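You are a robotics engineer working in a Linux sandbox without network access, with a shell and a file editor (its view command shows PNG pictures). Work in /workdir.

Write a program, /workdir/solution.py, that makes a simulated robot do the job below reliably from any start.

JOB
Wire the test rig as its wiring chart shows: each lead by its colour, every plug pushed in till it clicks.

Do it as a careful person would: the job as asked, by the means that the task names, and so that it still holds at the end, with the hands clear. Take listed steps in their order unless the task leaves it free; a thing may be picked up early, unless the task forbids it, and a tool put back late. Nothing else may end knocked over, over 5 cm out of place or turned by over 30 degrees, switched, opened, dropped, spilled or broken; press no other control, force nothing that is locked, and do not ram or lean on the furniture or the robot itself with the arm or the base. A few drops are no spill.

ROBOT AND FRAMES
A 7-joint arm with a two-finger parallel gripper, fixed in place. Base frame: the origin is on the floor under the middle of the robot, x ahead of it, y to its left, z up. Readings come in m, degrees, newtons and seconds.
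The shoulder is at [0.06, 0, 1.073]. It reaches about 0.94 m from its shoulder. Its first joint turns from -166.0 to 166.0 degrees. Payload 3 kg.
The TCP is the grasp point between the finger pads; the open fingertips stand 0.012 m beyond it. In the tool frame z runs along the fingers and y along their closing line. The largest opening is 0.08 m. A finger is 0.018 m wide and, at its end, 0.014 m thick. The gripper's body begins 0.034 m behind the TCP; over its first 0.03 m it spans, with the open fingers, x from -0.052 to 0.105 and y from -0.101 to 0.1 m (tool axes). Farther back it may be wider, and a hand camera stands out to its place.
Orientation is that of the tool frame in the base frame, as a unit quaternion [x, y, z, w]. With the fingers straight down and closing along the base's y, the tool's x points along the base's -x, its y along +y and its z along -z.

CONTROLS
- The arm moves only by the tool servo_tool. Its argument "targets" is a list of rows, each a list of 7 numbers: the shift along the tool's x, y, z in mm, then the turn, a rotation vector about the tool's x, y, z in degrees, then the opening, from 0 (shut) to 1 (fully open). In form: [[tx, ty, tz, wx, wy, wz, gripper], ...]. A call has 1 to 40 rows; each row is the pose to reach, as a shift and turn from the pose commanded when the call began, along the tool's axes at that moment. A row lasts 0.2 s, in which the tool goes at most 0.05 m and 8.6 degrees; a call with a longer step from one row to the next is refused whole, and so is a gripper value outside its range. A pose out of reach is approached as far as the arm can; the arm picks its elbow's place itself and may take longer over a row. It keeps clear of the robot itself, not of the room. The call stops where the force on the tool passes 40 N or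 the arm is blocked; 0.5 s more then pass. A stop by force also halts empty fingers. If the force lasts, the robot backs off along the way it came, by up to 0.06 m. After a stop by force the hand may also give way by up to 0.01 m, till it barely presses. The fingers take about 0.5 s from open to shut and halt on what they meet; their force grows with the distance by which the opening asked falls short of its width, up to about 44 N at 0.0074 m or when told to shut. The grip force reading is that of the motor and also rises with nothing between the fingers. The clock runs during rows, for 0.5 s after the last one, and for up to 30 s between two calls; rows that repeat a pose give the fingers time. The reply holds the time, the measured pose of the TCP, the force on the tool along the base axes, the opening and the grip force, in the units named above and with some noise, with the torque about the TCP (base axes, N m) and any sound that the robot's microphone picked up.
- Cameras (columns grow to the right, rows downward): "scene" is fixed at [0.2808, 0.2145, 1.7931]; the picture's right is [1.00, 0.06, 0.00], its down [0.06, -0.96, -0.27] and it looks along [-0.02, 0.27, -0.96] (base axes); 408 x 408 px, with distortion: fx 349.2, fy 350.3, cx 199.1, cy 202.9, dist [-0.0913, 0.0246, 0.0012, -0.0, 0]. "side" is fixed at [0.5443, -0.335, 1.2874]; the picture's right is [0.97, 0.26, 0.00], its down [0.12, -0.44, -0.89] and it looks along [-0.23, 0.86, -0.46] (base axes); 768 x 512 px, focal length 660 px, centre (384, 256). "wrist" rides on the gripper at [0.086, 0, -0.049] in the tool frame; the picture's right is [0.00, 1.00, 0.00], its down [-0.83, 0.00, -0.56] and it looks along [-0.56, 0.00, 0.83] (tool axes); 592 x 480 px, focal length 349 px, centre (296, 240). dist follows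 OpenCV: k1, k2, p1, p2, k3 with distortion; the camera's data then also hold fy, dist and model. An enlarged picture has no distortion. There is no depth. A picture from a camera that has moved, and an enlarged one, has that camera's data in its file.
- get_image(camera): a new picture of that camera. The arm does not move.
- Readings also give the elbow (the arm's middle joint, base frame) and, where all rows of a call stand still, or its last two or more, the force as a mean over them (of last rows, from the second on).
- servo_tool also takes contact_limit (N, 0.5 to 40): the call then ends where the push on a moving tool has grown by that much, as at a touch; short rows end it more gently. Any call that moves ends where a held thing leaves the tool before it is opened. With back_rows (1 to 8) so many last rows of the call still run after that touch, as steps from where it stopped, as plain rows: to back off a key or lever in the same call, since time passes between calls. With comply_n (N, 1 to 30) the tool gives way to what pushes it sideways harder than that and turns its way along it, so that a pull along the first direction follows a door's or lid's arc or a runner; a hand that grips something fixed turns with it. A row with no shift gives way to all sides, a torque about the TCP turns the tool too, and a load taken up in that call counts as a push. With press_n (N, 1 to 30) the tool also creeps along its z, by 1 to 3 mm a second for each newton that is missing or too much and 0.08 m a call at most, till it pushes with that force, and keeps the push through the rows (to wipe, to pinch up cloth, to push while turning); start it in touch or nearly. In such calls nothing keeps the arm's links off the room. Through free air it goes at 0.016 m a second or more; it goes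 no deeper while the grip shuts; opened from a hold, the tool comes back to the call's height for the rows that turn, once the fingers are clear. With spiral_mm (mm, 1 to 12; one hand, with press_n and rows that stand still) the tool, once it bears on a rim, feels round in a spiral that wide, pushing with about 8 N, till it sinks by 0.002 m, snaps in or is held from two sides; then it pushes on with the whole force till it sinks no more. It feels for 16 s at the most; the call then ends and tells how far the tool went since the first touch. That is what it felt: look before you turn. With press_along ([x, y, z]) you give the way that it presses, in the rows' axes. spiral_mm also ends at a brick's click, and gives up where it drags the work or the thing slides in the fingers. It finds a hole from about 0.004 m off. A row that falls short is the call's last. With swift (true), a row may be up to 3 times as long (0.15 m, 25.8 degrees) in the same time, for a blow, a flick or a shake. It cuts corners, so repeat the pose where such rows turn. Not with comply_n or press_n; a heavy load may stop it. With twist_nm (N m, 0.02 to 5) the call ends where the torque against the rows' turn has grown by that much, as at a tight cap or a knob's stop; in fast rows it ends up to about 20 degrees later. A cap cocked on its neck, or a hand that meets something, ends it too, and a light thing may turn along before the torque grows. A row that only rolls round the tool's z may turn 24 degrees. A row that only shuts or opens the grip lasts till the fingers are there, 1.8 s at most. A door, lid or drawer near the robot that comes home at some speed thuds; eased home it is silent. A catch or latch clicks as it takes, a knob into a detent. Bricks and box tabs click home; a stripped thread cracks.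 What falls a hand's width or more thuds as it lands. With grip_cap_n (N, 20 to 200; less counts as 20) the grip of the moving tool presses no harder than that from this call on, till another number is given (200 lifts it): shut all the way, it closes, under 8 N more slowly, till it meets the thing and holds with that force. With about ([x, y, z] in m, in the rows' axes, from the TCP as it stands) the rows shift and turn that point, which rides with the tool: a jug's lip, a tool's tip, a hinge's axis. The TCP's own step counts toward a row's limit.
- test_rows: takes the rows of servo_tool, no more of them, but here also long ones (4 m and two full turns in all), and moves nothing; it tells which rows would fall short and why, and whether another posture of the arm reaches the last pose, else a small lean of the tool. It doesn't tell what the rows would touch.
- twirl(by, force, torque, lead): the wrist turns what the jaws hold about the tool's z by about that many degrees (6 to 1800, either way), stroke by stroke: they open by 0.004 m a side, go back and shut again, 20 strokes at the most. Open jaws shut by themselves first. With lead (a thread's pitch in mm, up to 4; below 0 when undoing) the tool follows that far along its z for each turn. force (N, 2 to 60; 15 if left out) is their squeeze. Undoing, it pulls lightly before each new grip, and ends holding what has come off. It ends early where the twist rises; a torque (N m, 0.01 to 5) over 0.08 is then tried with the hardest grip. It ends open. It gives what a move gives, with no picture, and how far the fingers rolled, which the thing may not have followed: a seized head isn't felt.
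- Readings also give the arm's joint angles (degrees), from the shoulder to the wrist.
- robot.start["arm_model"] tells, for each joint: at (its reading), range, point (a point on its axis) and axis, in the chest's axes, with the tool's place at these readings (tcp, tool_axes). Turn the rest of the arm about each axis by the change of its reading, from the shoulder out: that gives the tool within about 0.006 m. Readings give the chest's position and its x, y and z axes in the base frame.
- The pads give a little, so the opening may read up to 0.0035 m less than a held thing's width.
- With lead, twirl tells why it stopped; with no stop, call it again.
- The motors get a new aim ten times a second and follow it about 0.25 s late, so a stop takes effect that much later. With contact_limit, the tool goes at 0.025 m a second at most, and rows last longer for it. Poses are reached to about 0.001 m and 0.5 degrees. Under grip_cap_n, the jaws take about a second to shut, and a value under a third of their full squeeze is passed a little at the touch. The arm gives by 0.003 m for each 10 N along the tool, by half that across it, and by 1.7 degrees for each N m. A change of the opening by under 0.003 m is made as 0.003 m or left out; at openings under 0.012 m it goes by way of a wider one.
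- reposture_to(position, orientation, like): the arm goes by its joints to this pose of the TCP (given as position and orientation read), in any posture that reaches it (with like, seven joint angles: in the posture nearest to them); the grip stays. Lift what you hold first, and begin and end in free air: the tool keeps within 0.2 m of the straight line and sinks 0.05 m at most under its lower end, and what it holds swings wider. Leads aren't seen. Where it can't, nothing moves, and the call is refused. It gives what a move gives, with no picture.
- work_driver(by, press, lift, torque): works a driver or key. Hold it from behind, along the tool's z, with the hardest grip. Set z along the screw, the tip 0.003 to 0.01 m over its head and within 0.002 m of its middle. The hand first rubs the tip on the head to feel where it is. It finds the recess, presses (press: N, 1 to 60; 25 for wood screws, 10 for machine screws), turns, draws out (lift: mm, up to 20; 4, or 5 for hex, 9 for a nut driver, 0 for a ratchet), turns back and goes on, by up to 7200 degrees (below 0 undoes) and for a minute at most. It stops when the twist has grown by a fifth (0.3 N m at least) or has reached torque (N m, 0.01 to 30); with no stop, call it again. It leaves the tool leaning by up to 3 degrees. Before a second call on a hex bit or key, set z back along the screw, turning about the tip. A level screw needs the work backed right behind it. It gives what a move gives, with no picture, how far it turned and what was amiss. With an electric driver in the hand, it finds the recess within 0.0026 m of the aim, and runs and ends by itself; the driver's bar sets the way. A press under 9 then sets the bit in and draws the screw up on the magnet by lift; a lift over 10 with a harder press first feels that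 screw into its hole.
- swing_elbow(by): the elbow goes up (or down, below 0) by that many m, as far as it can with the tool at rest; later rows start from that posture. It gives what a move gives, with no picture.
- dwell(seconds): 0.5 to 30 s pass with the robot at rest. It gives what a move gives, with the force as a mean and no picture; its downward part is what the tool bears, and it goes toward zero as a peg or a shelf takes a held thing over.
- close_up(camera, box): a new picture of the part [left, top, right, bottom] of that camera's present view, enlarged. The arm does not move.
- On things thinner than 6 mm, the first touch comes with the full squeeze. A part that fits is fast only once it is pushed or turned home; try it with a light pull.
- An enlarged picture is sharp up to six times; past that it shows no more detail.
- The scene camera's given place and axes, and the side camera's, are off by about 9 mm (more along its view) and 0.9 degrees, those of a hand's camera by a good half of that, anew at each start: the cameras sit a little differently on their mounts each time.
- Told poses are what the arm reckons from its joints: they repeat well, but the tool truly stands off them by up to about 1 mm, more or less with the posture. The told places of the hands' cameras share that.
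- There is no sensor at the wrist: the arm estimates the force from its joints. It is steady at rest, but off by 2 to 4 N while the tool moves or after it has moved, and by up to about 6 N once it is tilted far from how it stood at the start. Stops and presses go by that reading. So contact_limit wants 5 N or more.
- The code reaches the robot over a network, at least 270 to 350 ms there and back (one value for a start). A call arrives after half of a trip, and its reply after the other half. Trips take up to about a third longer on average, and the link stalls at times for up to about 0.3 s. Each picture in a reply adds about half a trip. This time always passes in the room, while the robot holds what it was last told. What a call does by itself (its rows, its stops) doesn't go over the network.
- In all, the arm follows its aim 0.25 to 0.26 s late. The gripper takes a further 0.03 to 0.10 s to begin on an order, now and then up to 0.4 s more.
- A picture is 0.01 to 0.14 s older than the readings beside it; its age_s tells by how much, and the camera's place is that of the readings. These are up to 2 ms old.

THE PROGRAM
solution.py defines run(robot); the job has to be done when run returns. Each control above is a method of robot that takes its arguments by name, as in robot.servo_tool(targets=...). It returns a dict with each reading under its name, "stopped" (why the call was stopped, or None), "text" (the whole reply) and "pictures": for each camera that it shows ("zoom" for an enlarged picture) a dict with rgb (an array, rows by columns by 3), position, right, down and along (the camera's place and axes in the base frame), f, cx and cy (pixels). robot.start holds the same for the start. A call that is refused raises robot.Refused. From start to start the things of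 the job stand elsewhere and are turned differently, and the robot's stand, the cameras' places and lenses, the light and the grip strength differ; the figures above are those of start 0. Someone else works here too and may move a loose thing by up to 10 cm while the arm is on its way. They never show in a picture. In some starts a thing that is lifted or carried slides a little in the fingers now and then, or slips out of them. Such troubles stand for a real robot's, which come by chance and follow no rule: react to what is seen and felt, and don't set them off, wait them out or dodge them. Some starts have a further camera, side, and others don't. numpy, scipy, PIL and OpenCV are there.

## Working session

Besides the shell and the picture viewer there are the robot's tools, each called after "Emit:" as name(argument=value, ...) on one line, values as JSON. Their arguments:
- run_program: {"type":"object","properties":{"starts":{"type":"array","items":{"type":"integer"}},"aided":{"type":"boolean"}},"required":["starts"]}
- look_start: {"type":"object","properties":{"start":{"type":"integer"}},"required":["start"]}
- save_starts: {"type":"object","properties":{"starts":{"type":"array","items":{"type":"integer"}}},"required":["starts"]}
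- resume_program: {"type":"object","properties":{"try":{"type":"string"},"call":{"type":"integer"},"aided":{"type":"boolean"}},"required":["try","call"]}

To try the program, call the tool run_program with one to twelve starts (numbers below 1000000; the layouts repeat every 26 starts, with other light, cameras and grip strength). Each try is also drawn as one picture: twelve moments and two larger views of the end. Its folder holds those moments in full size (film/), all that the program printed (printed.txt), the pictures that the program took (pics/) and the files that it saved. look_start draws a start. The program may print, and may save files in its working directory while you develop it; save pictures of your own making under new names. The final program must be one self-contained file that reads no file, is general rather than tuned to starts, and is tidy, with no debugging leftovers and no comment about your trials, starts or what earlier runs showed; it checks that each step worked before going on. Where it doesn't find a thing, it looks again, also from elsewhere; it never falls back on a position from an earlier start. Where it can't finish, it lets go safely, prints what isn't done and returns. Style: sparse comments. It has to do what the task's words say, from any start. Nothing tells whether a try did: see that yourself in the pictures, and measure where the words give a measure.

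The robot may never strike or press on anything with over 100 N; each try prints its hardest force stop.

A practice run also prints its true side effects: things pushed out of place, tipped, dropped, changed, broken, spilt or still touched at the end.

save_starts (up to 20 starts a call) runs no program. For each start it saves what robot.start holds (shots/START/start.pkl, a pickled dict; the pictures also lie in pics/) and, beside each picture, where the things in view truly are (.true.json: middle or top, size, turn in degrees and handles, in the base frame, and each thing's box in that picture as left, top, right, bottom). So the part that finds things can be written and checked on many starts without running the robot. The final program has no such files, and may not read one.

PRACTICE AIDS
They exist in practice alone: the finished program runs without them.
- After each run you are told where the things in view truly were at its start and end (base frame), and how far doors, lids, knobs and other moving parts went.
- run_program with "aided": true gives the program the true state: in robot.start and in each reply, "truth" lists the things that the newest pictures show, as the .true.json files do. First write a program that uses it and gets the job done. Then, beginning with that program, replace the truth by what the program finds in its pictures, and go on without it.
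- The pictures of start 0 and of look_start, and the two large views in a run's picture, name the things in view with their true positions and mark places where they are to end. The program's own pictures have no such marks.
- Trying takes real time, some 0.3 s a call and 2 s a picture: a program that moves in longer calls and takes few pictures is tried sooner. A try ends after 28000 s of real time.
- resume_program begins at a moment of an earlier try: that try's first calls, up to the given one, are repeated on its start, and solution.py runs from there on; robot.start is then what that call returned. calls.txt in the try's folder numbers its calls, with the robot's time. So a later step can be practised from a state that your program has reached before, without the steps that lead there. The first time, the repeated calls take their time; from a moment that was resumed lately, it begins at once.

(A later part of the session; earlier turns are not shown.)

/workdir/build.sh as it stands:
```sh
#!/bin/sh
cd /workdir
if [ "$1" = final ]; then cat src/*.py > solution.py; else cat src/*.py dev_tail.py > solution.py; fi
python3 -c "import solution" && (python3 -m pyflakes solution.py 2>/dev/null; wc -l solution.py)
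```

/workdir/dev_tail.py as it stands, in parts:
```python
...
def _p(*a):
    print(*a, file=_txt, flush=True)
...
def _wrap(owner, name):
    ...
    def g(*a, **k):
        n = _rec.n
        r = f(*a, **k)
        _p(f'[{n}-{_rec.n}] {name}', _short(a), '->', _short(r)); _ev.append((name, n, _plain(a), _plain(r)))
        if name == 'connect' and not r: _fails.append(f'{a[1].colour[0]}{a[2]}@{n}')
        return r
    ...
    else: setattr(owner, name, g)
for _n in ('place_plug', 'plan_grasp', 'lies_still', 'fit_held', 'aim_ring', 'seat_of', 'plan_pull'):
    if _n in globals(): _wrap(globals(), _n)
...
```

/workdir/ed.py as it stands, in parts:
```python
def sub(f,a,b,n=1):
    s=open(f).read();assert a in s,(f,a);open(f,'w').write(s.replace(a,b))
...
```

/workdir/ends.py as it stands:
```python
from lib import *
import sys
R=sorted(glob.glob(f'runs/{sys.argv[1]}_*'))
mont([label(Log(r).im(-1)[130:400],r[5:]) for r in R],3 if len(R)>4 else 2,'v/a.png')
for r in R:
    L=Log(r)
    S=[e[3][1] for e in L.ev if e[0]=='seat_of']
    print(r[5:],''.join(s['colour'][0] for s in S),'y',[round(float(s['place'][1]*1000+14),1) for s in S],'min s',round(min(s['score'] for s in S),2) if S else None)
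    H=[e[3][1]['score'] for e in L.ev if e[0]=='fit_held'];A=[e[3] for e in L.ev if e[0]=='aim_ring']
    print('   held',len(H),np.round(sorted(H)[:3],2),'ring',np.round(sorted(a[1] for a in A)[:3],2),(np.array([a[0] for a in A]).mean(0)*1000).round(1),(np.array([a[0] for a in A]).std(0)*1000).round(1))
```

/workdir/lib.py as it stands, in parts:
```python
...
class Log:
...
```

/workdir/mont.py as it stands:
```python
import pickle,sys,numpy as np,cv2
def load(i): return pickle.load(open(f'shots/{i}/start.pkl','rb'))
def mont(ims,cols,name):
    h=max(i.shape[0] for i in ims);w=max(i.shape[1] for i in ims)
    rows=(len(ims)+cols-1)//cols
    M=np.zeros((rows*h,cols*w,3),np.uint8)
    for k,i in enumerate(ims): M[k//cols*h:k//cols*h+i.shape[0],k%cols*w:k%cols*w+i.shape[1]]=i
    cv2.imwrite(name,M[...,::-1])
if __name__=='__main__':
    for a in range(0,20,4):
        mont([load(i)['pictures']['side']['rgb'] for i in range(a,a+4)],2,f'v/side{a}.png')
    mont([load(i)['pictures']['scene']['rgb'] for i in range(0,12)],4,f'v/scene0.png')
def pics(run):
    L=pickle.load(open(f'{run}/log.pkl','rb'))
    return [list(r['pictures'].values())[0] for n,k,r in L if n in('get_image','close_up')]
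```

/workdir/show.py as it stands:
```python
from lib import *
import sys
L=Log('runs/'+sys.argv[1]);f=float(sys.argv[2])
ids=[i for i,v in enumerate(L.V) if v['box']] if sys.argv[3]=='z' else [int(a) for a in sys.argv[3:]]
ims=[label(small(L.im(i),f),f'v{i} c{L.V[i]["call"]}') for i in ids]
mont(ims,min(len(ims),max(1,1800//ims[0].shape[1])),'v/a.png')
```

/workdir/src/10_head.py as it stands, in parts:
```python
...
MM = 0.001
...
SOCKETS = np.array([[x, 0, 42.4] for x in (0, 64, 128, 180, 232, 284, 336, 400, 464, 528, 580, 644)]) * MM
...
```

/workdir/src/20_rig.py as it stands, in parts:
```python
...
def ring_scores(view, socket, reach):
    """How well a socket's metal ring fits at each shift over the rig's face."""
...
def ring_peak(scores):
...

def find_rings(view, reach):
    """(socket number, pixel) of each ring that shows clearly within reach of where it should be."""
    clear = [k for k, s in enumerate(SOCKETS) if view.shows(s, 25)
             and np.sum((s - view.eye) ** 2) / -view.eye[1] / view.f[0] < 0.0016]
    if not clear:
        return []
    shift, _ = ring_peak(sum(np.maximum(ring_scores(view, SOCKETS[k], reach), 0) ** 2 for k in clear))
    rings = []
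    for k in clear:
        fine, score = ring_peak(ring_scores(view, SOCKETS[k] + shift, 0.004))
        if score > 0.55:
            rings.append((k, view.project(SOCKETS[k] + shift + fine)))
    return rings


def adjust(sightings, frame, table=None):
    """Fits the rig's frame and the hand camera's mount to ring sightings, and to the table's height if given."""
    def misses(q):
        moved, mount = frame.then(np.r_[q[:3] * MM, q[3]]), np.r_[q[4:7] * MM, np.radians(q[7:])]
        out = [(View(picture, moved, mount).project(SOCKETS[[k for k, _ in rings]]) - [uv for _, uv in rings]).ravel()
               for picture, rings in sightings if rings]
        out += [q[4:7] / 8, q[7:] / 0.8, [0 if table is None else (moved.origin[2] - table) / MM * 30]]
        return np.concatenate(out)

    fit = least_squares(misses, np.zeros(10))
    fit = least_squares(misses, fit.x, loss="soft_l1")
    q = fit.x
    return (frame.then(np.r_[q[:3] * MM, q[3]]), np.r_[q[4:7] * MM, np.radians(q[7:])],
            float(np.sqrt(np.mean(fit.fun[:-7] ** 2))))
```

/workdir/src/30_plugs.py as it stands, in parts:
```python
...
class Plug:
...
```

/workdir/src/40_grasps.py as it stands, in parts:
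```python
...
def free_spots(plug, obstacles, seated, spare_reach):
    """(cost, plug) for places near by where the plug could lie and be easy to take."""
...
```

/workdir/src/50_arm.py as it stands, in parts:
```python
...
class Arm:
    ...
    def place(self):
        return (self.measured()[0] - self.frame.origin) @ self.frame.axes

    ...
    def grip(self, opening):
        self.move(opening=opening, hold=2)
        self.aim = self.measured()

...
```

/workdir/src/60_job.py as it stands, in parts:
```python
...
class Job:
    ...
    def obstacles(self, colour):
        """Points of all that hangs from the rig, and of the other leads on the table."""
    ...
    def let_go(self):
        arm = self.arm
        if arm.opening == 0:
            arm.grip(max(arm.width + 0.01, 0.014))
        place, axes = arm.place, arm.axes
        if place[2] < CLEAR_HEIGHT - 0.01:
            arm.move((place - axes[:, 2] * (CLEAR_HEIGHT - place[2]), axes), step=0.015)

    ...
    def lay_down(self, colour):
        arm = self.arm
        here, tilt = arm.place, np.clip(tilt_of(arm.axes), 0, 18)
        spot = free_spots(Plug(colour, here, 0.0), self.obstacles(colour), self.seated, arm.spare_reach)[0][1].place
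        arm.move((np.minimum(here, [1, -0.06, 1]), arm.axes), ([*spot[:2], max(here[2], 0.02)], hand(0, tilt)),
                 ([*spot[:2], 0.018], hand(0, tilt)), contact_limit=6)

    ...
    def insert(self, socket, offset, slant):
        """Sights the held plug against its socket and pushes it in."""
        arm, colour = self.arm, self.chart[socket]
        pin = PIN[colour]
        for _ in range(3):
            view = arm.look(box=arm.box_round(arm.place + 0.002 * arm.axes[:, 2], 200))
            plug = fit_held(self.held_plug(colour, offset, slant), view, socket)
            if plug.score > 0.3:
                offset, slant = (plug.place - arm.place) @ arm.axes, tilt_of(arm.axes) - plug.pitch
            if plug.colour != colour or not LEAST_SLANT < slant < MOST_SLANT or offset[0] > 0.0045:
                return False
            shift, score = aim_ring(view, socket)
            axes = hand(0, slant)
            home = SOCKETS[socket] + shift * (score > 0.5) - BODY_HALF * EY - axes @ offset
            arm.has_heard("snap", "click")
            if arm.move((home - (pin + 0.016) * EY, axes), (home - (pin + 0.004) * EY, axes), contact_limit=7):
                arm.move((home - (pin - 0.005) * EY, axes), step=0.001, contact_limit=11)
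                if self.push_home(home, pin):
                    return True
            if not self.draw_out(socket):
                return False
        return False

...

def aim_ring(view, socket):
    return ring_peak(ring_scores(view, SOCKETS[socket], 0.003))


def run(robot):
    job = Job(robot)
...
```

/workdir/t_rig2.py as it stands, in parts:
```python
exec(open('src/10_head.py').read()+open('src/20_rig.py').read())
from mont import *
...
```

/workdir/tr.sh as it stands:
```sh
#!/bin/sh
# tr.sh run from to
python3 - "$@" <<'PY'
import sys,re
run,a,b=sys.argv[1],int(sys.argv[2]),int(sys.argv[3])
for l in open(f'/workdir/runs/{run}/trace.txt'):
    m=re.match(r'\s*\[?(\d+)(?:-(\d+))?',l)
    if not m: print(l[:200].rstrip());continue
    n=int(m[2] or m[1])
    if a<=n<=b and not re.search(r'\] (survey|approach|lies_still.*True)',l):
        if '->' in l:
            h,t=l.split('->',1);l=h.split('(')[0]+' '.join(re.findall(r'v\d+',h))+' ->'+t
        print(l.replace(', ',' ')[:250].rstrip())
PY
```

View /workdir/v/a.png

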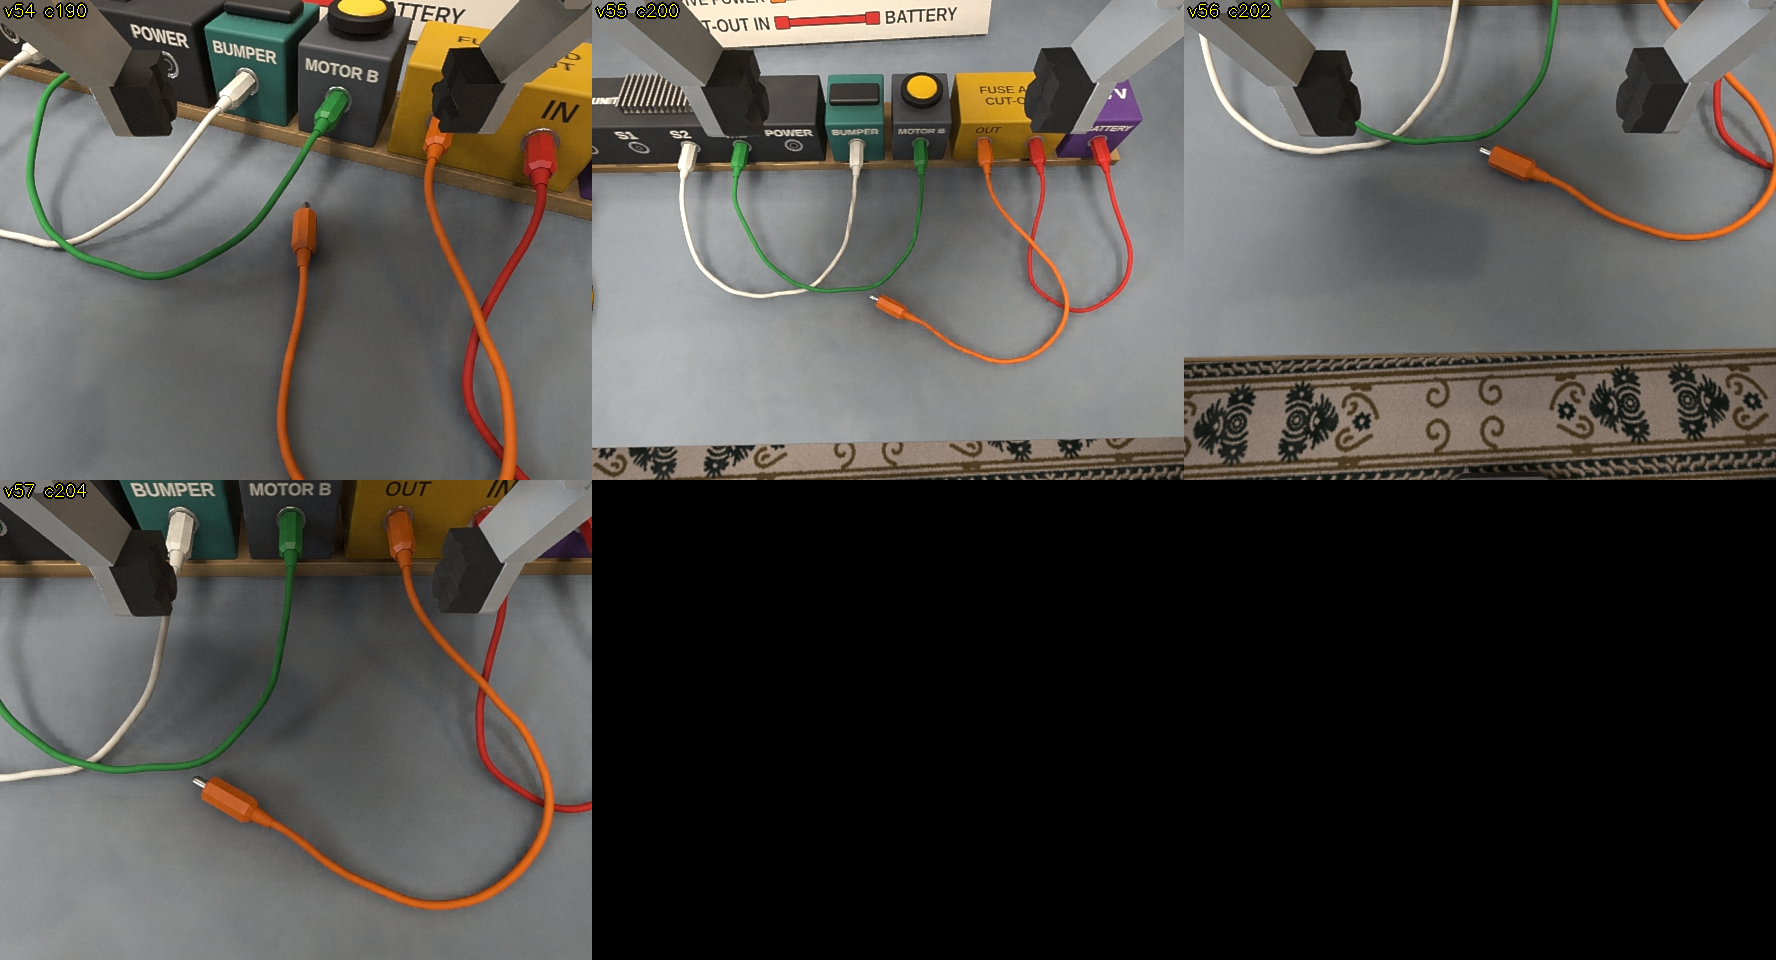

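```bash
cd /workdir && cat ed.py && python3 - <<'E'
from ed import *
f='src/60_job.py'
sub(f,'''            arm.grip(max(arm.width + 0.01, 0.014))
''','''            arm.grip(max(arm.width + 0.01, 0.022 if arm.place[2] > 0.035 else 0.03))
''')
sub(f,'''        spot = free_spots(Plug(colour, here, 0.0), self.obstacles(colour), self.seated, arm.spare_reach)[0][1].place
''','''        spots = free_spots(Plug(colour, here, 0.0), self.obstacles(colour), self.seated, arm.spare_reach)
        spot = spots[0][1].place if spots else [here[0], -0.16]
''')
sub(f,'''def aim_ring(view, socket):
    return ring_peak(ring_scores(view, SOCKETS[socket], 0.003))


''','')
sub('src/20_rig.py','''def find_rings(view, reach):''','''def ring_shift(view, socket, reach=0.003):
    """How far a socket's ring shows from where it should be, and how clearly."""
    return ring_peak(ring_scores(view, socket, reach))


def find_rings(view, reach):''')
sub('src/20_rig.py','''ring_peak(ring_scores(view, SOCKETS[k] + shift, 0.004))''','''ring_shift(view, SOCKETS[k] + shift, 0.004)''')
sub(f,'aim_ring(view, socket)','ring_shift(view, SOCKETS[socket])')
sub('src/20_rig.py','''def adjust(sightings, frame, table=None):
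    """Fits the rig's frame and the hand camera's mount to ring sightings, and to the table's height if given."""''','''def adjust(sightings, frame):
    """Fits the rig's frame and the hand camera's mount to ring sightings."""''')
sub('src/20_rig.py','''        out += [q[4:7] / 8, q[7:] / 0.8, [0 if table is None else (moved.origin[2] - table) / MM * 30]]
        return np.concatenate(out)
''','''        return np.concatenate(out + [q[4:7] / 8, q[7:] / 0.8])
''')
sub('src/20_rig.py','fit.fun[:-7]','fit.fun[:-6]')
sub('dev_tail.py',"'aim_ring', ","'ring_shift', ")
sub('dev_tail.py',"        _p(f'[{n}-{_rec.n}] {name}'","        if name == 'ring_shift' and len(a) > 2: return r\n        _p(f'[{n}-{_rec.n}] {name}'")
sub('ends.py',"e[0]=='aim_ring'","e[0] in ('aim_ring','ring_shift')")
E
./build.sh
```

```text
def sub(f,a,b,n=1):
    s=open(f).read();assert a in s,(f,a);open(f,'w').write(s.replace(a,b))
def between(f,a,b,new):
    s=open(f).read();i=s.index(a);j=s.index(b,i) if b else len(s);open(f,'w').write(s[:i]+new+s[j:])
1342 solution.py
```

Emit:
run_program(starts=[2,3,6,7,8,9,10,12], aided=true)

```text
start 2: the program ran to its end; ended at 826 s after 413 calls; force stops 0; side effects: none; picture: runs/011_start2/film.png
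truly, at the start (base frame, m): blue lead middle [0.028, 0.596, 0.742]; blue plug middle [0.047, 0.695, 0.746], turned -26.0 degrees; blue plug middle [0.094, 0.672, 0.746], turned -26.0 degrees; yellow lead middle [0.138, 0.565, 0.743]; yellow plug middle [0.193, 0.652, 0.746], turned -47.0 degrees; yellow plug middle [0.229, 0.614, 0.746], turned -47.0 degrees; white lead middle [0.192, 0.478, 0.743]; white plug middle [0.26, 0.556, 0.746], turned -56.0 degrees; white plug middle [0.289, 0.512, 0.746], turned -56.0 degrees; green lead middle [0.3, 0.465, 0.743]; green plug middle [0.367, 0.546, 0.746], turned -62.0 degrees; green plug middle [0.392, 0.5, 0.746], turned -62.0 degrees; orange lead middle [0.416, 0.352, 0.743]; orange plug middle [0.433, 0.452, 0.746], turned -24.0 degrees; orange plug middle [0.48, 0.43, 0.746], turned -24.0 degrees; red lead middle [0.43, 0.193, 0.742]
truly, at the end (base frame, m): blue lead middle [0.136, 0.695, 0.763]; blue plug middle [0.16, 0.802, 0.782], turned -45.0 degrees; blue plug middle [0.251, 0.712, 0.782], turned -45.0 degrees; yellow lead middle [0.18, 0.65, 0.761]; yellow plug middle [0.207, 0.759, 0.782], turned -45.0 degrees; yellow plug middle [0.289, 0.677, 0.782], turned -45.0 degrees; white lead middle [0.221, 0.447, 0.743]; white plug middle [0.251, 0.545, 0.747], turned -29.0 degrees; white plug middle [0.265, 0.529, 0.747], turned -14.0 degrees; green lead middle [0.366, 0.473, 0.76]; green plug middle [0.361, 0.601, 0.782], turned -45.0 degrees; green plug middle [0.489, 0.474, 0.782], turned -45.0 degrees; orange lead middle [0.405, 0.435, 0.764]; orange plug middle [0.398, 0.565, 0.782], turned -45.0 degrees; orange plug middle [0.534, 0.429, 0.782], turned -45.0 degrees; red lead middle [0.526, 0.303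, 0.762]
Not done: some plugs couldn't be found, taken or pushed home
seated 10 tows {5: 1, 2: 1} fails w4@173 w4@190 w4@207 w4@323 w4@338 w4@353 w4@368 w4@383 w4@398 cpu 106 real 1021

start 3: the program ran to its end; ended at 617 s after 298 calls; force stops 0; side effects: none; picture: runs/011_start3/film.png
truly, at the start (base frame, m): blue lead middle [0.045, 0.622, 0.743]; blue plug middle [0.103, 0.707, 0.746], turned -45.0 degrees; blue plug middle [0.127, 0.671, 0.746], turned -43.0 degrees; yellow lead middle [0.154, 0.607, 0.743]; yellow plug middle [0.214, 0.69, 0.746], turned -52.0 degrees; yellow plug middle [0.248, 0.651, 0.746], turned -49.0 degrees; white lead middle [0.235, 0.434, 0.743]; white plug middle [0.312, 0.502, 0.746], turned -63.0 degrees; white plug middle [0.336, 0.456, 0.746], turned -63.0 degrees; green lead middle [0.388, 0.372, 0.743]; green plug middle [0.433, 0.461, 0.746], turned -42.0 degrees; green plug middle [0.472, 0.427, 0.746], turned -42.0 degrees; orange lead middle [0.471, 0.27, 0.743]; orange plug middle [0.482, 0.37, 0.746], turned -21.0 degrees; orange plug middle [0.53, 0.351, 0.746], turned -21.0 degrees; red lead middle [0.478, 0.143, 0.742]
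truly, at the end (base frame, m): blue lead middle [0.175, 0.655, 0.763]; blue plug middle [0.196, 0.767, 0.782], turned -45.0 degrees; blue plug middle [0.286, 0.677, 0.782], turned -45.0 degrees; yellow lead middle [0.215, 0.615, 0.761]; yellow plug middle [0.243, 0.723, 0.782], turned -45.0 degrees; yellow plug middle [0.324, 0.641, 0.782], turned -45.0 degrees; white lead middle [0.355, 0.481, 0.762]; white plug middle [0.361, 0.605, 0.782], turned -45.0 degrees; white plug middle [0.48, 0.486, 0.782], turned -46.0 degrees; green lead middle [0.412, 0.432, 0.762]; green plug middle [0.396, 0.566, 0.782], turned -45.0 degrees; green plug middle [0.524, 0.439, 0.782], turned -45.0 degrees; orange lead middle [0.435, 0.408, 0.763]; orange plug middle [0.433, 0.529, 0.782], turned -44.0 degrees; orange plug middle [0.569, 0.394, 0.782], turned -46.0 degrees; red lead middle [0.561, 0.268, 0.762]
seated 12 tows {6: 1} fails cpu 77 real 867

start 6: the program ran to its end; ended at 681 s after 321 calls; force stops 0; side effects: none; picture: runs/011_start6/film.png
truly, at the start (base frame, m): blue lead middle [0.754, 0.059, 0.743]; blue plug middle [0.818, -0.019, 0.746], turned -156.0 degrees; blue plug middle [0.771, -0.04, 0.746], turned -156.0 degrees; yellow lead middle [0.649, 0.019, 0.743]; yellow plug middle [0.711, -0.063, 0.746], turned -158.0 degrees; yellow plug middle [0.663, -0.083, 0.746], turned -158.0 degrees; white lead middle [0.558, -0.111, 0.743]; white plug middle [0.649, -0.159, 0.746], turned -133.0 degrees; white plug middle [0.614, -0.197, 0.746], turned -133.0 degrees; green lead middle [0.473, -0.168, 0.743]; green plug middle [0.518, -0.258, 0.746], turned -168.0 degrees; green plug middle [0.467, -0.269, 0.746], turned -168.0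 degrees; orange lead middle [0.307, -0.305, 0.744]; orange plug middle [0.408, -0.324, 0.746], turned -111.0 degrees; orange plug middle [0.39, -0.343, 0.747], turned -98.0 degrees; red lead middle [0.264, -0.381, 0.744]
truly, at the end (base frame, m): blue lead middle [0.725, -0.037, 0.761]; blue plug middle [0.838, -0.054, 0.782], turned -135.0 degrees; blue plug middle [0.747, -0.145, 0.782], turned -135.0 degrees; yellow lead middle [0.685, -0.074, 0.762]; yellow plug middle [0.794, -0.101, 0.782], turned -135.0 degrees; yellow plug middle [0.712, -0.183, 0.782], turned -135.0 degrees; white lead middle [0.554, -0.212, 0.763]; white plug middle [0.675, -0.22, 0.782], turned -135.0 degrees; white plug middle [0.557, -0.339, 0.782], turned -135.0 degrees; green lead middle [0.511, -0.257, 0.761]; green plug middle [0.637, -0.255, 0.782], turned -135.0 degrees; green plug middle [0.51, -0.382, 0.782], turned -136.0 degrees; orange lead middle [0.463, -0.311, 0.769]; orange plug middle [0.6, -0.292, 0.782], turned -135.0 degrees; orange plug middle [0.464, -0.428, 0.782], turned -135.0 degrees; red lead middle [0.365, -0.406, 0.763]
seated 12 tows {7: 1, 2: 1} fails cpu 76 real 993

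start 7: the program ran to its end; ended at 669 s after 316 calls; force stops 0; side effects: none; picture: runs/011_start7/film.png
truly, at the start (base frame, m): blue lead middle [-0.007, 0.751, 0.743]; blue plug middle [0.085, 0.793, 0.746], turned -81.0 degrees; blue plug middle [0.093, 0.741, 0.746], turned -81.0 degrees; yellow lead middle [0.117, 0.552, 0.744]; yellow plug middle [0.182, 0.628, 0.746], turned -56.0 degrees; yellow plug middle [0.218, 0.586, 0.747], turned -59.0 degrees; white lead middle [0.216, 0.555, 0.743]; white plug middle [0.277, 0.637, 0.746], turned -51.0 degrees; white plug middle [0.309, 0.597, 0.746], turned -51.0 degrees; green lead middle [0.308, 0.429, 0.743]; green plug middle [0.332, 0.527, 0.746], turned -29.0 degrees; green plug middle [0.378, 0.502, 0.746], turned -29.0 degrees; orange lead middle [0.349, 0.308, 0.743]; orange plug middle [0.393, 0.399, 0.746], turned -40.0 degrees; orange plug middle [0.432, 0.365, 0.746], turned -40.0 degrees; red lead middle [0.404, 0.183, 0.741]
truly, at the end (base frame, m): blue lead middle [0.139, 0.69, 0.765]; blue plug middle [0.16, 0.802, 0.782], turned -46.0 degrees; blue plug middle [0.25, 0.711, 0.782], turned -46.0 degrees; yellow lead middle [0.178, 0.652, 0.761]; yellow plug middle [0.207, 0.759, 0.782], turned -45.0 degrees; yellow plug middle [0.289, 0.676, 0.782], turned -45.0 degrees; white lead middle [0.321, 0.515, 0.762]; white plug middle [0.326, 0.64, 0.782], turned -45.0 degrees; white plug middle [0.445, 0.521, 0.782], turned -45.0 degrees; green lead middle [0.363, 0.475, 0.76]; green plug middle [0.361, 0.601, 0.781], turned -44.0 degrees; green plug middle [0.488, 0.474, 0.782], turned -45.0 degrees; orange lead middle [0.407, 0.434, 0.763]; orange plug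 middle [0.398, 0.565, 0.782], turned -45.0 degrees; orange plug middle [0.534, 0.429, 0.782], turned -45.0 degrees; red lead middle [0.525, 0.303, 0.762]
seated 12 tows {6: 1, 2: 1} fails cpu 75 real 964

start 8: the program ran to its end; ended at 720 s after 339 calls; force stops 0; side effects: none; picture: runs/011_start8/film.png
truly, at the start (base frame, m): blue lead middle [0.553, 0.418, 0.743]; blue plug middle [0.651, 0.441, 0.746], turned -92.0 degrees; blue plug middle [0.649, 0.389, 0.746], turned -92.0 degrees; yellow lead middle [0.506, 0.262, 0.743]; yellow plug middle [0.592, 0.318, 0.746], turned -72.0 degrees; yellow plug middle [0.608, 0.269, 0.746], turned -71.0 degrees; white lead middle [0.491, 0.154, 0.744]; white plug middle [0.593, 0.184, 0.746], turned -87.0 degrees; white plug middle [0.589, 0.127, 0.747], turned -92.0 degrees; green lead middle [0.545, 0.086, 0.743]; green plug middle [0.646, 0.077, 0.746], turned -111.0 degrees; green plug middle [0.628, 0.027, 0.746], turned -111.0 degrees; orange lead middle [0.545, -0.009, 0.743]; orange plug middle [0.644, -0.027, 0.746], turned -115.0 degrees; orange plug middle [0.622, -0.074, 0.746], turned -115.0 degrees; red lead middle [0.424, -0.171, 0.741]
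truly, at the end (base frame, m): blue lead middle [0.587, 0.391, 0.761]; blue plug middle [0.681, 0.454, 0.782], turned -90.0 degrees; blue plug middle [0.679, 0.326, 0.782], turned -91.0 degrees; yellow lead middle [0.588, 0.331, 0.764]; yellow plug middle [0.683, 0.39, 0.782], turned -90.0 degrees; yellow plug middle [0.683, 0.274, 0.782], turned -90.0 degrees; white lead middle [0.592, 0.139, 0.761]; white plug middle [0.683, 0.222, 0.782], turned -90.0 degrees; white plug middle [0.683, 0.054, 0.782], turned -90.0 degrees; green lead middle [0.592, 0.079, 0.763]; green plug middle [0.681, 0.17, 0.782], turned -90.0 degrees; green plug middle [0.681, -0.01, 0.782], turned -90.0 degrees; orange lead middle [0.596, 0.028, 0.766]; orange plug middle [0.681, 0.118, 0.782], turned -90.0 degrees; orange plug middle [0.681, -0.074, 0.782], turned -90.0 degrees; red lead middle [0.586, -0.158, 0.761]
seated 12 tows {9: 1, 6: 1, 1: 1} fails cpu 80 real 1009

start 9: the program ran to its end; ended at 736 s after 360 calls; force stops 0; side effects: none; picture: runs/011_start9/film.png
truly, at the start (base frame, m): blue lead middle [0.434, 0.543, 0.743]; blue plug middle [0.534, 0.531, 0.746], turned -112.0 degrees; blue plug middle [0.515, 0.483, 0.746], turned -112.0 degrees; yellow lead middle [0.439, 0.428, 0.743]; yellow plug middle [0.541, 0.407, 0.746], turned -117.0 degrees; yellow plug middle [0.511, 0.349, 0.747], turned -125.0 degrees; white lead middle [0.492, 0.332, 0.743]; white plug middle [0.594, 0.351, 0.746], turned -95.0 degrees; white plug middle [0.59, 0.299, 0.746], turned -94.0 degrees; green lead middle [0.436, 0.187, 0.743]; green plug middle [0.536, 0.181, 0.746], turned -109.0 degrees; green plug middle [0.519, 0.131, 0.746], turned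 -109.0 degrees; orange lead middle [0.443, 0.029, 0.743]; orange plug middle [0.538, 0.064, 0.746], turned -85.0 degrees; orange plug middle [0.543, 0.012, 0.746], turned -85.0 degrees; red lead middle [0.425, -0.13, 0.743]
truly, at the end (base frame, m): blue lead middle [0.538, 0.49, 0.761]; blue plug middle [0.631, 0.554, 0.782], turned -90.0 degrees; blue plug middle [0.631, 0.426, 0.782], turned -90.0 degrees; yellow lead middle [0.539, 0.432, 0.763]; yellow plug middle [0.633, 0.49, 0.782], turned -90.0 degrees; yellow plug middle [0.633, 0.374, 0.782], turned -90.0 degrees; white lead middle [0.54, 0.239, 0.763]; white plug middle [0.631, 0.322, 0.782], turned -90.0 degrees; white plug middle [0.633, 0.154, 0.782], turned -90.0 degrees; green lead middle [0.543, 0.18, 0.76]; green plug middle [0.631, 0.27, 0.782], turned -90.0 degrees; green plug middle [0.631, 0.09, 0.782], turned -91.0 degrees; orange lead middle [0.544, 0.122, 0.763]; orange plug middle [0.631, 0.218, 0.782], turned -90.0 degrees; orange plug middle [0.63, 0.026, 0.782], turned -91.0 degrees; red lead middle [0.536, -0.057, 0.763]
seated 12 tows {6: 1, 7: 1, 1: 1, 3: 1} fails y3@302 cpu 80 real 1032

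start 10: the program ran to its end; ended at 827 s after 398 calls; force stops 0; side effects: none; picture: runs/011_start10/film.png
truly, at the start (base frame, m): blue lead middle [0.575, 0.483, 0.743]; blue plug middle [0.672, 0.512, 0.746], turned -88.0 degrees; blue plug middle [0.674, 0.46, 0.746], turned -88.0 degrees; yellow lead middle [0.544, 0.399, 0.743]; yellow plug middle [0.652, 0.411, 0.746], turned -93.0 degrees; yellow plug middle [0.634, 0.373, 0.746], turned -90.0 degrees; white lead middle [0.584, 0.304, 0.743]; white plug middle [0.688, 0.309, 0.746], turned -100.0 degrees; white plug middle [0.675, 0.259, 0.746], turned -102.0 degrees; green lead middle [0.535, 0.136, 0.743]; green plug middle [0.628, 0.175, 0.746], turned -82.0 degrees; green plug middle [0.635, 0.123, 0.746], turned -82.0 degrees; orange lead middle [0.566, -0.014, 0.744]; orange plug middle [0.665, 0.034, 0.746], turned -73.0 degrees; orange plug middle [0.657, -0.023, 0.747], turned -76.0 degrees; red lead middle [0.58, -0.094, 0.744]
truly, at the end (base frame, m): blue lead middle [0.639, 0.438, 0.765]; blue plug middle [0.731, 0.504, 0.782], turned -90.0 degrees; blue plug middle [0.731, 0.376, 0.782], turned -91.0 degrees; yellow lead middle [0.637, 0.383, 0.761]; yellow plug middle [0.733, 0.44, 0.782], turned -90.0 degrees; yellow plug middle [0.733, 0.324, 0.782], turned -90.0 degrees; white lead middle [0.641, 0.187, 0.764]; white plug middle [0.733, 0.272, 0.782], turned -90.0 degrees; white plug middle [0.733, 0.104, 0.782], turned -90.0 degrees; green lead middle [0.643, 0.13, 0.76]; green plug middle [0.731, 0.22, 0.782], turned -90.0 degrees; green plug middle [0.731, 0.04, 0.782], turned -90.0 degrees; orange lead middle [0.646, 0.074, 0.764]; orange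 plug middle [0.731, 0.168, 0.782], turned -89.0 degrees; orange plug middle [0.731, -0.024, 0.782], turned -90.0 degrees; red lead middle [0.637, -0.116, 0.762]
seated 12 tows {6: 1, 10: 2, 7: 1, 2: 2} fails cpu 92 real 1152

start 12: the program ran to its end; ended at 633 s after 313 calls; force stops 0; side effects: none; picture: runs/011_start12/film.png
truly, at the start (base frame, m): blue lead middle [0.455, 0.585, 0.743]; blue plug middle [0.556, 0.588, 0.746], turned -103.0 degrees; blue plug middle [0.544, 0.538, 0.746], turned -103.0 degrees; yellow lead middle [0.489, 0.401, 0.743]; yellow plug middle [0.58, 0.45, 0.746], turned -76.0 degrees; yellow plug middle [0.592, 0.399, 0.746], turned -76.0 degrees; white lead middle [0.459, 0.349, 0.745]; white plug middle [0.56, 0.314, 0.747], turned -118.0 degrees; white plug middle [0.528, 0.281, 0.746], turned -119.0 degrees; green lead middle [0.492, 0.219, 0.743]; green plug middle [0.591, 0.199, 0.746], turned -116.0 degrees; green plug middle [0.568, 0.153, 0.746], turned -116.0 degrees; orange lead middle [0.495, 0.021, 0.743]; orange plug middle [0.595, 0.036, 0.746], turned -97.0 degrees; orange plug middle [0.589, -0.016, 0.746], turned -97.0 degrees; red lead middle [0.496, -0.133, 0.743]
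truly, at the end (base frame, m): blue lead middle [0.537, 0.49, 0.763]; blue plug middle [0.631, 0.554, 0.782], turned -91.0 degrees; blue plug middle [0.631, 0.426, 0.782], turned -90.0 degrees; yellow lead middle [0.536, 0.433, 0.761]; yellow plug middle [0.633, 0.49, 0.782], turned -90.0 degrees; yellow plug middle [0.632, 0.374, 0.782], turned -90.0 degrees; white lead middle [0.54, 0.242, 0.765]; white plug middle [0.633, 0.322, 0.782], turned -90.0 degrees; white plug middle [0.633, 0.154, 0.782], turned -90.0 degrees; green lead middle [0.543, 0.179, 0.761]; green plug middle [0.629, 0.27, 0.782], turned -90.0 degrees; green plug middle [0.631, 0.09, 0.782], turned -90.0 degrees; orange lead middle [0.544, 0.122, 0.764]; orange plug middle [0.631, 0.218, 0.782], turned -90.0 degrees; orange plug middle [0.631, 0.026, 0.782], turned -90.0 degrees; red lead middle [0.536, -0.057, 0.762]
seated 12 tows {6: 1, 7: 1} fails cpu 74 real 874
```

```bash
cd /workdir && ./tr.sh 011_start2 168 226; echo; ./tr.sh 011_start9 300 322; grep -n "thud\|pop" runs/011_*/trace.txt
```

```text
   168 t361 let_go [464.0 -17.2 50.7] F [0.1 -2.1 -0.0] w 21.7
   169 t363 let_go [464.9 -26.4 107.7] F [-0.4 0.4 -0.3] w 21.7
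[169-173] next_plug  -> (<white [245.8 -118.1 6.5] yaw -12.0 pitch 0.0 s 1.00> 4)
[177-177] place_plug v48 v49 -> <white [244.0 -118.9 7.6] yaw -11.6 pitch -1.3 s 0.76>
[177-177] plan v48 v49 -> <G [225.4 -181.8 12.9] yaw -26 tilt 4 open 16 TOW ([223.4 -125.4 13.6] -14.46) cost 0.84>
   178 t380 approach [225.3 -181.0 109.9] F [-0.1 0.5 0.2] w 79.9
[179-179] plan v48 v49 v50 -> <G [225.7 -181.4 12.9] yaw -26 tilt 4 open 16 TOW ([223.8 -125.0 13.6] -14.34) cost 0.82>
   180 t383 take [223.3 -184.7 72.4] F [0.6 0.0 0.7] w 16.0
   181 t385 take [224.8 -182.6 42.8] F [-0.6 0.1 1.6] w 16.0
   182 t386 take [225.3 -181.6 21.1] F [0.1 -0.0 2.7] w 16.0
   183 t388 take [226.0 -181.6 12.9] F [0.6 0.1 2.3] w 16.0
   184 t390 take [225.8 -181.6 13.1] F [0.6 0.6 2.2] w 0.0
[179-184] take  -> False
[173-184] connect  -> False
   185 t391 let_go [225.8 -181.6 13.0] F [0.5 0.8 2.1] w 30.0
   186 t394 let_go [222.7 -186.9 109.5] F [-0.1 -0.8 -0.4] w 30.0
[186-190] next_plug  -> (<white [244.5 -118.7 6.5] yaw -12.0 pitch 0.0 s 1.00> 4)
[194-194] place_plug v53 v54 -> <white [243.9 -119.0 8.6] yaw -12.8 pitch -2.7 s 0.73>
[194-194] plan v53 v54 -> <G [221.6 -188.3 12.9] yaw -26 tilt 4 open 16 TOW ([222.6 -132.5 13.6] -13.36) cost 0.87>
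   195 t410 approach [220.5 -188.3 109.5] F [0.6 -0.5 1.5] w 80.0
[196-196] plan v53 v54 v55 -> <G [218.4 -193.9 12.9] yaw -29 tilt 4 open 16 TOW ([220.9 -138.7 13.6] -15.75) cost 0.98>
   197 t413 take [215.8 -197.8 71.9] F [0.9 -0.4 1.1] w 15.8
   198 t415 take [217.2 -195.1 42.3] F [0.7 0.1 1.9] w 15.8
   199 t417 take [218.1 -194.4 20.4] F [0.6 -0.7 1.5] w 15.8
   200 t418 take [217.8 -193.4 13.2] F [1.1 0.6 2.1] w 15.8
   201 t420 take [218.1 -193.6 13.3] F [1.2 0.1 1.4] w 0.0
[196-201] take  -> False
[190-201] connect  -> False
   202 t421 let_go [218.1 -193.6 13.3] F [1.3 -0.2 1.1] w 30.0
   203 t424 let_go [215.1 -200.1 109.3] F [0.9 0.2 0.2] w 30.0
[203-207] next_plug  -> (<white [245.5 -118.9 6.5] yaw -12.0 pitch 0.0 s 1.00> 4)
[211-211] place_plug v58 v59 -> <white [243.8 -118.9 8.3] yaw -12.1 pitch -0.3 s 0.76>
[211-211] plan v58 v59 -> <G [234.8 -141.9 12.9] yaw -12 tilt 4 open 16 TOW ([224.8 -84.3 13.6] 0) cost 0.91>
   212 t441 approach [235.1 -142.2 110.1] F [0.8 -0.6 1.3] w 80.0
[213-213] plan v58 v59 v60 -> <G [218.0 -185.8 12.9] yaw -28 tilt 4 open 16 TOW ([217.6 -130.9 13.6] -15.62) cost 1.02>
   214 t444 take [216.9 -189.9 72.8] F [0.3 0.4 1.7] w 15.8
   215 t446 take [216.4 -187.8 43.4] F [2.0 0.4 1.3] w 15.8
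   216 t448 take [218.1 -186.2 20.7] F [1.4 -0.4 1.7] w 15.8
   217 t449 take [217.9 -186.4 12.8] F [0.4 -1.1 1.5] w 15.8
   218 t451 take [217.9 -186.2 13.0] F [0.2 -1.0 1.4] w 0.0
[213-218] take  -> False
[207-218] connect  -> False
   219 t452 let_go [217.9 -186.2 13.0] F [0.2 -1.0 1.5] w 30.0
   220 t455 let_go [214.6 -191.7 109.7] F [0.6 1.2 0.7] w 30.0
[220-222] next_plug  -> (<yellow [181.5 -98.5 6.5] yaw -6.0 pitch 0.0 s 1.00> 3)
[226-226] place_plug v62 v63 -> <yellow [181.2 -99.4 7.4] yaw -3.6 pitch 0.4 s 1.00>
[226-226] plan v62 v63 -> <G [181.0 -102.9 14.6] yaw -4 tilt 12 open 26  cost 0.02>

   300 t621 let_go [64.0 -24.4 108.2] F [-1.0 0.1 0.3] w 22.0
[300-302] next_plug  -> (<yellow [286.5 -121.9 6.5] yaw -36.0 pitch 0.0 s 1.00> 3)
[306-306] place_plug v79 v80 -> <yellow [286.4 -122.6 7.6] yaw -35.2 pitch 0.5 s 0.97>
[306-306] plan v79 v80 -> <G [281.9 -123.7 14.6] yaw -35 tilt 12 open 22  cost 0.43>
   307 t633 approach [282.0 -123.5 110.5] F [-0.3 1.3 -0.7] w 79.8
[308-308] plan v79 v80 v81 -> <G [281.9 -123.6 14.6] yaw -35 tilt 12 open 22  cost 0.44>
   309 t636 take [275.1 -133.3 73.9] F [-0.8 0.2 0.2] w 22.0
   310 t637 take [278.8 -128.8 44.2] F [0.2 0.1 0.0] w 22.0
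   311 t639 take [281.2 -124.7 22.6] F [0.2 0.1 0.3] w 22.0
   312 t641 take [280.6 -123.9 20.6] F [-0.5 -1.1 1.8] w 22.0  stopped in row 4: the force on the tool changed by
[308-312] take  -> False
[302-312] connect  -> False
   313 t643 let_go [270.2 -140.3 107.1] F [0.2 0.9 0.4] w 22.0
[313-315] next_plug  -> (<yellow [285.2 -122.1 6.5] yaw -78.0 pitch 0.0 s 1.00> 3)
[319-319] place_plug v83 v84 -> <yellow [284.2 -122.9 9.1] yaw -73.7 pitch -0.2 s 1.00>
[319-319] plan v83 v84 -> <G [234.6 -138.8 12.9] yaw -67 tilt 4 open 16 TOW ([285.6 -247.1 13.6] 6.722) cost 0.56>
   320 t656 approach [234.8 -138.9 109.5] F [1.2 -0.4 -0.7] w 79.8
[321-321] plan v83 v84 v85 -> <G [234.7 -138.5 12.9] yaw -68 tilt 4 open 16 TOW ([285.1 -246.9 13.6] 4.846) cost 0.56>
   322 t659 take [231.3 -140.1 73.4] F [-0.1 -0.5 -0.5] w 16.0
```

```bash
cd /workdir && python3 show.py 011_start2 1 46 47 48 49 50 60; cat lib.py
```

```text
import glob,re,time,pickle
exec(''.join(open(f).read() for f in sorted(glob.glob('/workdir/src/[1234]*.py'))))
from mont import *
from numpy import array
def old_views(run):
    line=[l for l in open(run+'/printed.txt') if l.startswith('Frame')][-1]
    F=eval(line[:line.index(')) [')+2]);m=np.array(line[line.index(')) [')+4:].split(']')[0].split(),float)
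    return [View(p,F,m) for p in pics(run)]
class Log:
    def __init__(s,run):
        s.run=run;d=pickle.load(open(run+'/log.pkl','rb'));s.V=d['views'];s.ev=d['ev']
    def view(s,i):
        d=s.V[i];p=dict(d['picture']);p['rgb']=cv2.imdecode(p['rgb'],1)
        return View(p,Frame(d['origin'],d['yaw']),d['mount'],d['fingers'])
    def sight(s,i): return Sight(s.view(i),s.V[i]['seated'])
    def im(s,i): return np.ascontiguousarray(s.view(i).rgb[::-1,::-1])
def label(im,t):
    im=np.ascontiguousarray(im);cv2.putText(im,str(t),(4,16),0,0.55,(0,0,0),3);cv2.putText(im,str(t),(4,16),0,0.55,(255,255,0),1);return im
def small(im,f): return cv2.resize(im,None,fx=f,fy=f,interpolation=cv2.INTER_AREA)
```

View /workdir/v/a.png

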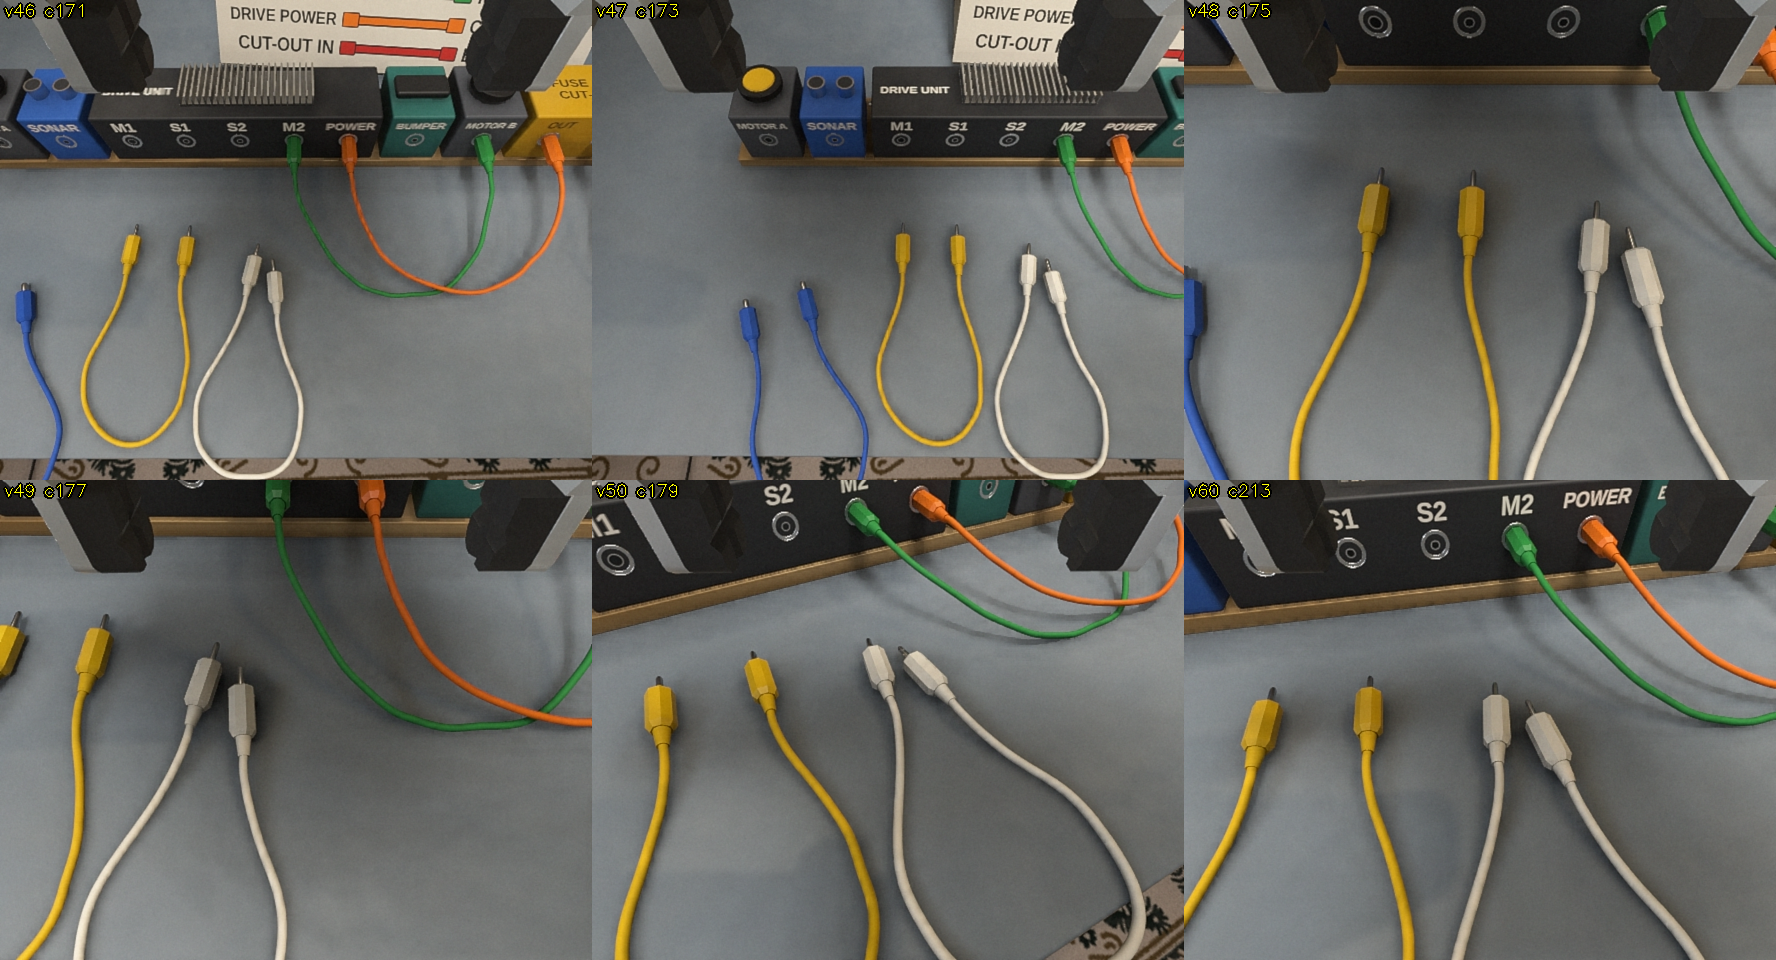

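```bash
cd /workdir && cat > t6.py <<'E'
from lib import *
import sys
for r in sorted(glob.glob('runs/009_*')+glob.glob('runs/011_*')):
    L=Log(r)
    T=open(r+'/trace.txt').read().split('\n')
    out=[]
    for i,l in enumerate(T):
        if '] take' in l and 'TOW' in l:
            p=[x for x in T[:i] if '] plan' in x][-1]
            pl=np.array(eval(re.search(r'<\w+ (\[.*?\])',p)[1]));g=np.array(eval(re.search(r'<G (\[.*?\])',l)[1]))
            out.append((round(float(np.linalg.norm((g-pl)[:2]))),re.search(r' w (\S+)',T[i-1])[1]))
    pw=[float(re.search(r' w (\S+)',T[i-1])[1]) for i,l in enumerate(T) if '] take' in l and 'TOW' not in l]
    print(r[5:],'z0',round(L.V[-1]['origin'][2]*1000,1),'plug w',np.median(pw),out)
E
python3 t6.py; python3 -c "
import pickle
d=pickle.load(open('/workdir/runs/011_start2/log.pkl','rb'))
for t in d['views'][50]['truth']: print(t)
" | cut -c1-260
```

```text
009_start16 z0 740.5 plug w 12.2 [(52, '2.6'), (60, '3.0')]
009_start19 z0 739.5 plug w 12.2 [(24, '6.2'), (38, '2.8')]
009_start21 z0 740.5 plug w 11.9 [(31, '4.1'), (99, '3.1'), (73, '2.7'), (40, '2.0'), (105, '2.4')]
009_start36 z0 741.5 plug w 12.2 [(32, '4.0'), (31, '2.6'), (85, '2.6'), (80, '3.0')]
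011_start10 z0 740.6 plug w 12.3 [(59, '2.8'), (106, '2.8'), (38, '2.4'), (52, '2.8'), (73, '3.2'), (66, '2.8')]
011_start12 z0 740.6 plug w 12.1 [(45, '2.9'), (24, '5.9')]
011_start2 z0 743.7 plug w 11.8 [(53, '2.5'), (65, '0.0'), (79, '0.0'), (72, '0.0'), (38, '2.8'), (72, '0.0'), (86, '0.0'), (72, '0.0'), (72, '0.0'), (86, '0.0'), (100, '0.0')]
011_start3 z0 741.2 plug w 12.0 [(38, '2.6')]
011_start6 z0 740.6 plug w 12.2 [(38, '2.7'), (94, '3.0')]
011_start7 z0 740.7 plug w 12.0 [(24, '5.7'), (45, '2.5')]
011_start8 z0 740.5 plug w 12.2 [(32, '4.3'), (80, '3.2'), (53, '2.9')]
011_start9 z0 740.2 plug w 12.2 [(38, '2.3'), (46, '2.7'), (24, '5.7'), (52, '2.3')]
{'name': 'blue lead', 'centre': [0.028, 0.596, 0.742], 'corners': [[0.038, 0.676, 0.746], [-0.021, 0.561, 0.74], [0.038, 0.544, 0.742], [0.084, 0.653, 0.746]], 'top_z': 0.747}
{'name': 'blue plug', 'centre': [0.047, 0.695, 0.746], 'size': [0.013, 0.013, 0.048], 'yaw': -26.0, 'tilt': 90, 'foot_top_z': [0.74, 0.753]}
{'name': 'blue plug', 'centre': [0.094, 0.672, 0.746], 'size': [0.013, 0.013, 0.048], 'yaw': -26.0, 'tilt': 90, 'foot_top_z': [0.74, 0.753]}
{'name': 'yellow lead', 'centre': [0.138, 0.565, 0.743], 'corners': [[0.085, 0.554, 0.742], [0.115, 0.509, 0.742], [0.211, 0.597, 0.746], [0.176, 0.635, 0.746]], 'top_z': 0.747}
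{'name': 'yellow plug', 'centre': [0.193, 0.652, 0.746], 'size': [0.013, 0.013, 0.052], 'yaw': -47.0, 'tilt': 90, 'foot_top_z': [0.74, 0.753]}
{'name': 'yellow plug', 'centre': [0.229, 0.614, 0.746], 'size': [0.013, 0.013, 0.052], 'yaw': -47.0, 'tilt': 90, 'foot_top_z': [0.74, 0.753]}
{'name': 'white lead', 'centre': [0.187, 0.479, 0.743], 'corners': [[0.135, 0.482, 0.742], [0.164, 0.425, 0.742], [0.249, 0.511, 0.746], [0.24, 0.542, 0.746]], 'top_z': 0.747}
{'name': 'white plug', 'centre': [0.26, 0.556, 0.746], 'size': [0.013, 0.013, 0.052], 'yaw': -56.0, 'tilt': 90, 'foot_top_z': [0.74, 0.753]}
{'name': 'white plug', 'centre': [0.264, 0.529, 0.746], 'size': [0.013, 0.013, 0.052], 'yaw': -39.0, 'tilt': 90, 'foot_top_z': [0.74, 0.753]}
{'name': 'green lead', 'centre': [0.366, 0.473, 0.76], 'corners': [[0.346, 0.586, 0.782], [0.315, 0.501, 0.756], [0.386, 0.416, 0.748], [0.473, 0.459, 0.782]], 'top_z': 0.782}
{'name': 'green plug', 'centre': [0.361, 0.601, 0.782], 'size': [0.013, 0.013, 0.048], 'yaw': -45.0, 'tilt': 90, 'foot_top_z': [0.775, 0.789]}
{'name': 'green plug', 'centre': [0.489, 0.474, 0.782], 'size': [0.013, 0.013, 0.048], 'yaw': -45.0, 'tilt': 90, 'foot_top_z': [0.775, 0.789]}
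{'name': 'orange lead', 'centre': [0.405, 0.435, 0.764], 'corners': [[0.383, 0.549, 0.782], [0.348, 0.475, 0.761], [0.449, 0.38, 0.763], [0.518, 0.414, 0.782]], 'top_z': 0.782}
{'name': 'orange plug', 'centre': [0.398, 0.565, 0.782], 'size': [0.013, 0.013, 0.048], 'yaw': -45.0, 'tilt': 90, 'foot_top_z': [0.775, 0.789]}
{'name': 'orange plug', 'centre': [0.534, 0.429, 0.782], 'size': [0.013, 0.013, 0.048], 'yaw': -45.0, 'tilt': 90, 'foot_top_z': [0.775, 0.788]}
{'name': 'red lead', 'centre': [0.526, 0.303, 0.762], 'corners': [[0.555, 0.377, 0.782], [0.472, 0.306, 0.75], [0.525, 0.251, 0.749], [0.601, 0.331, 0.782]], 'top_z': 0.782}
```

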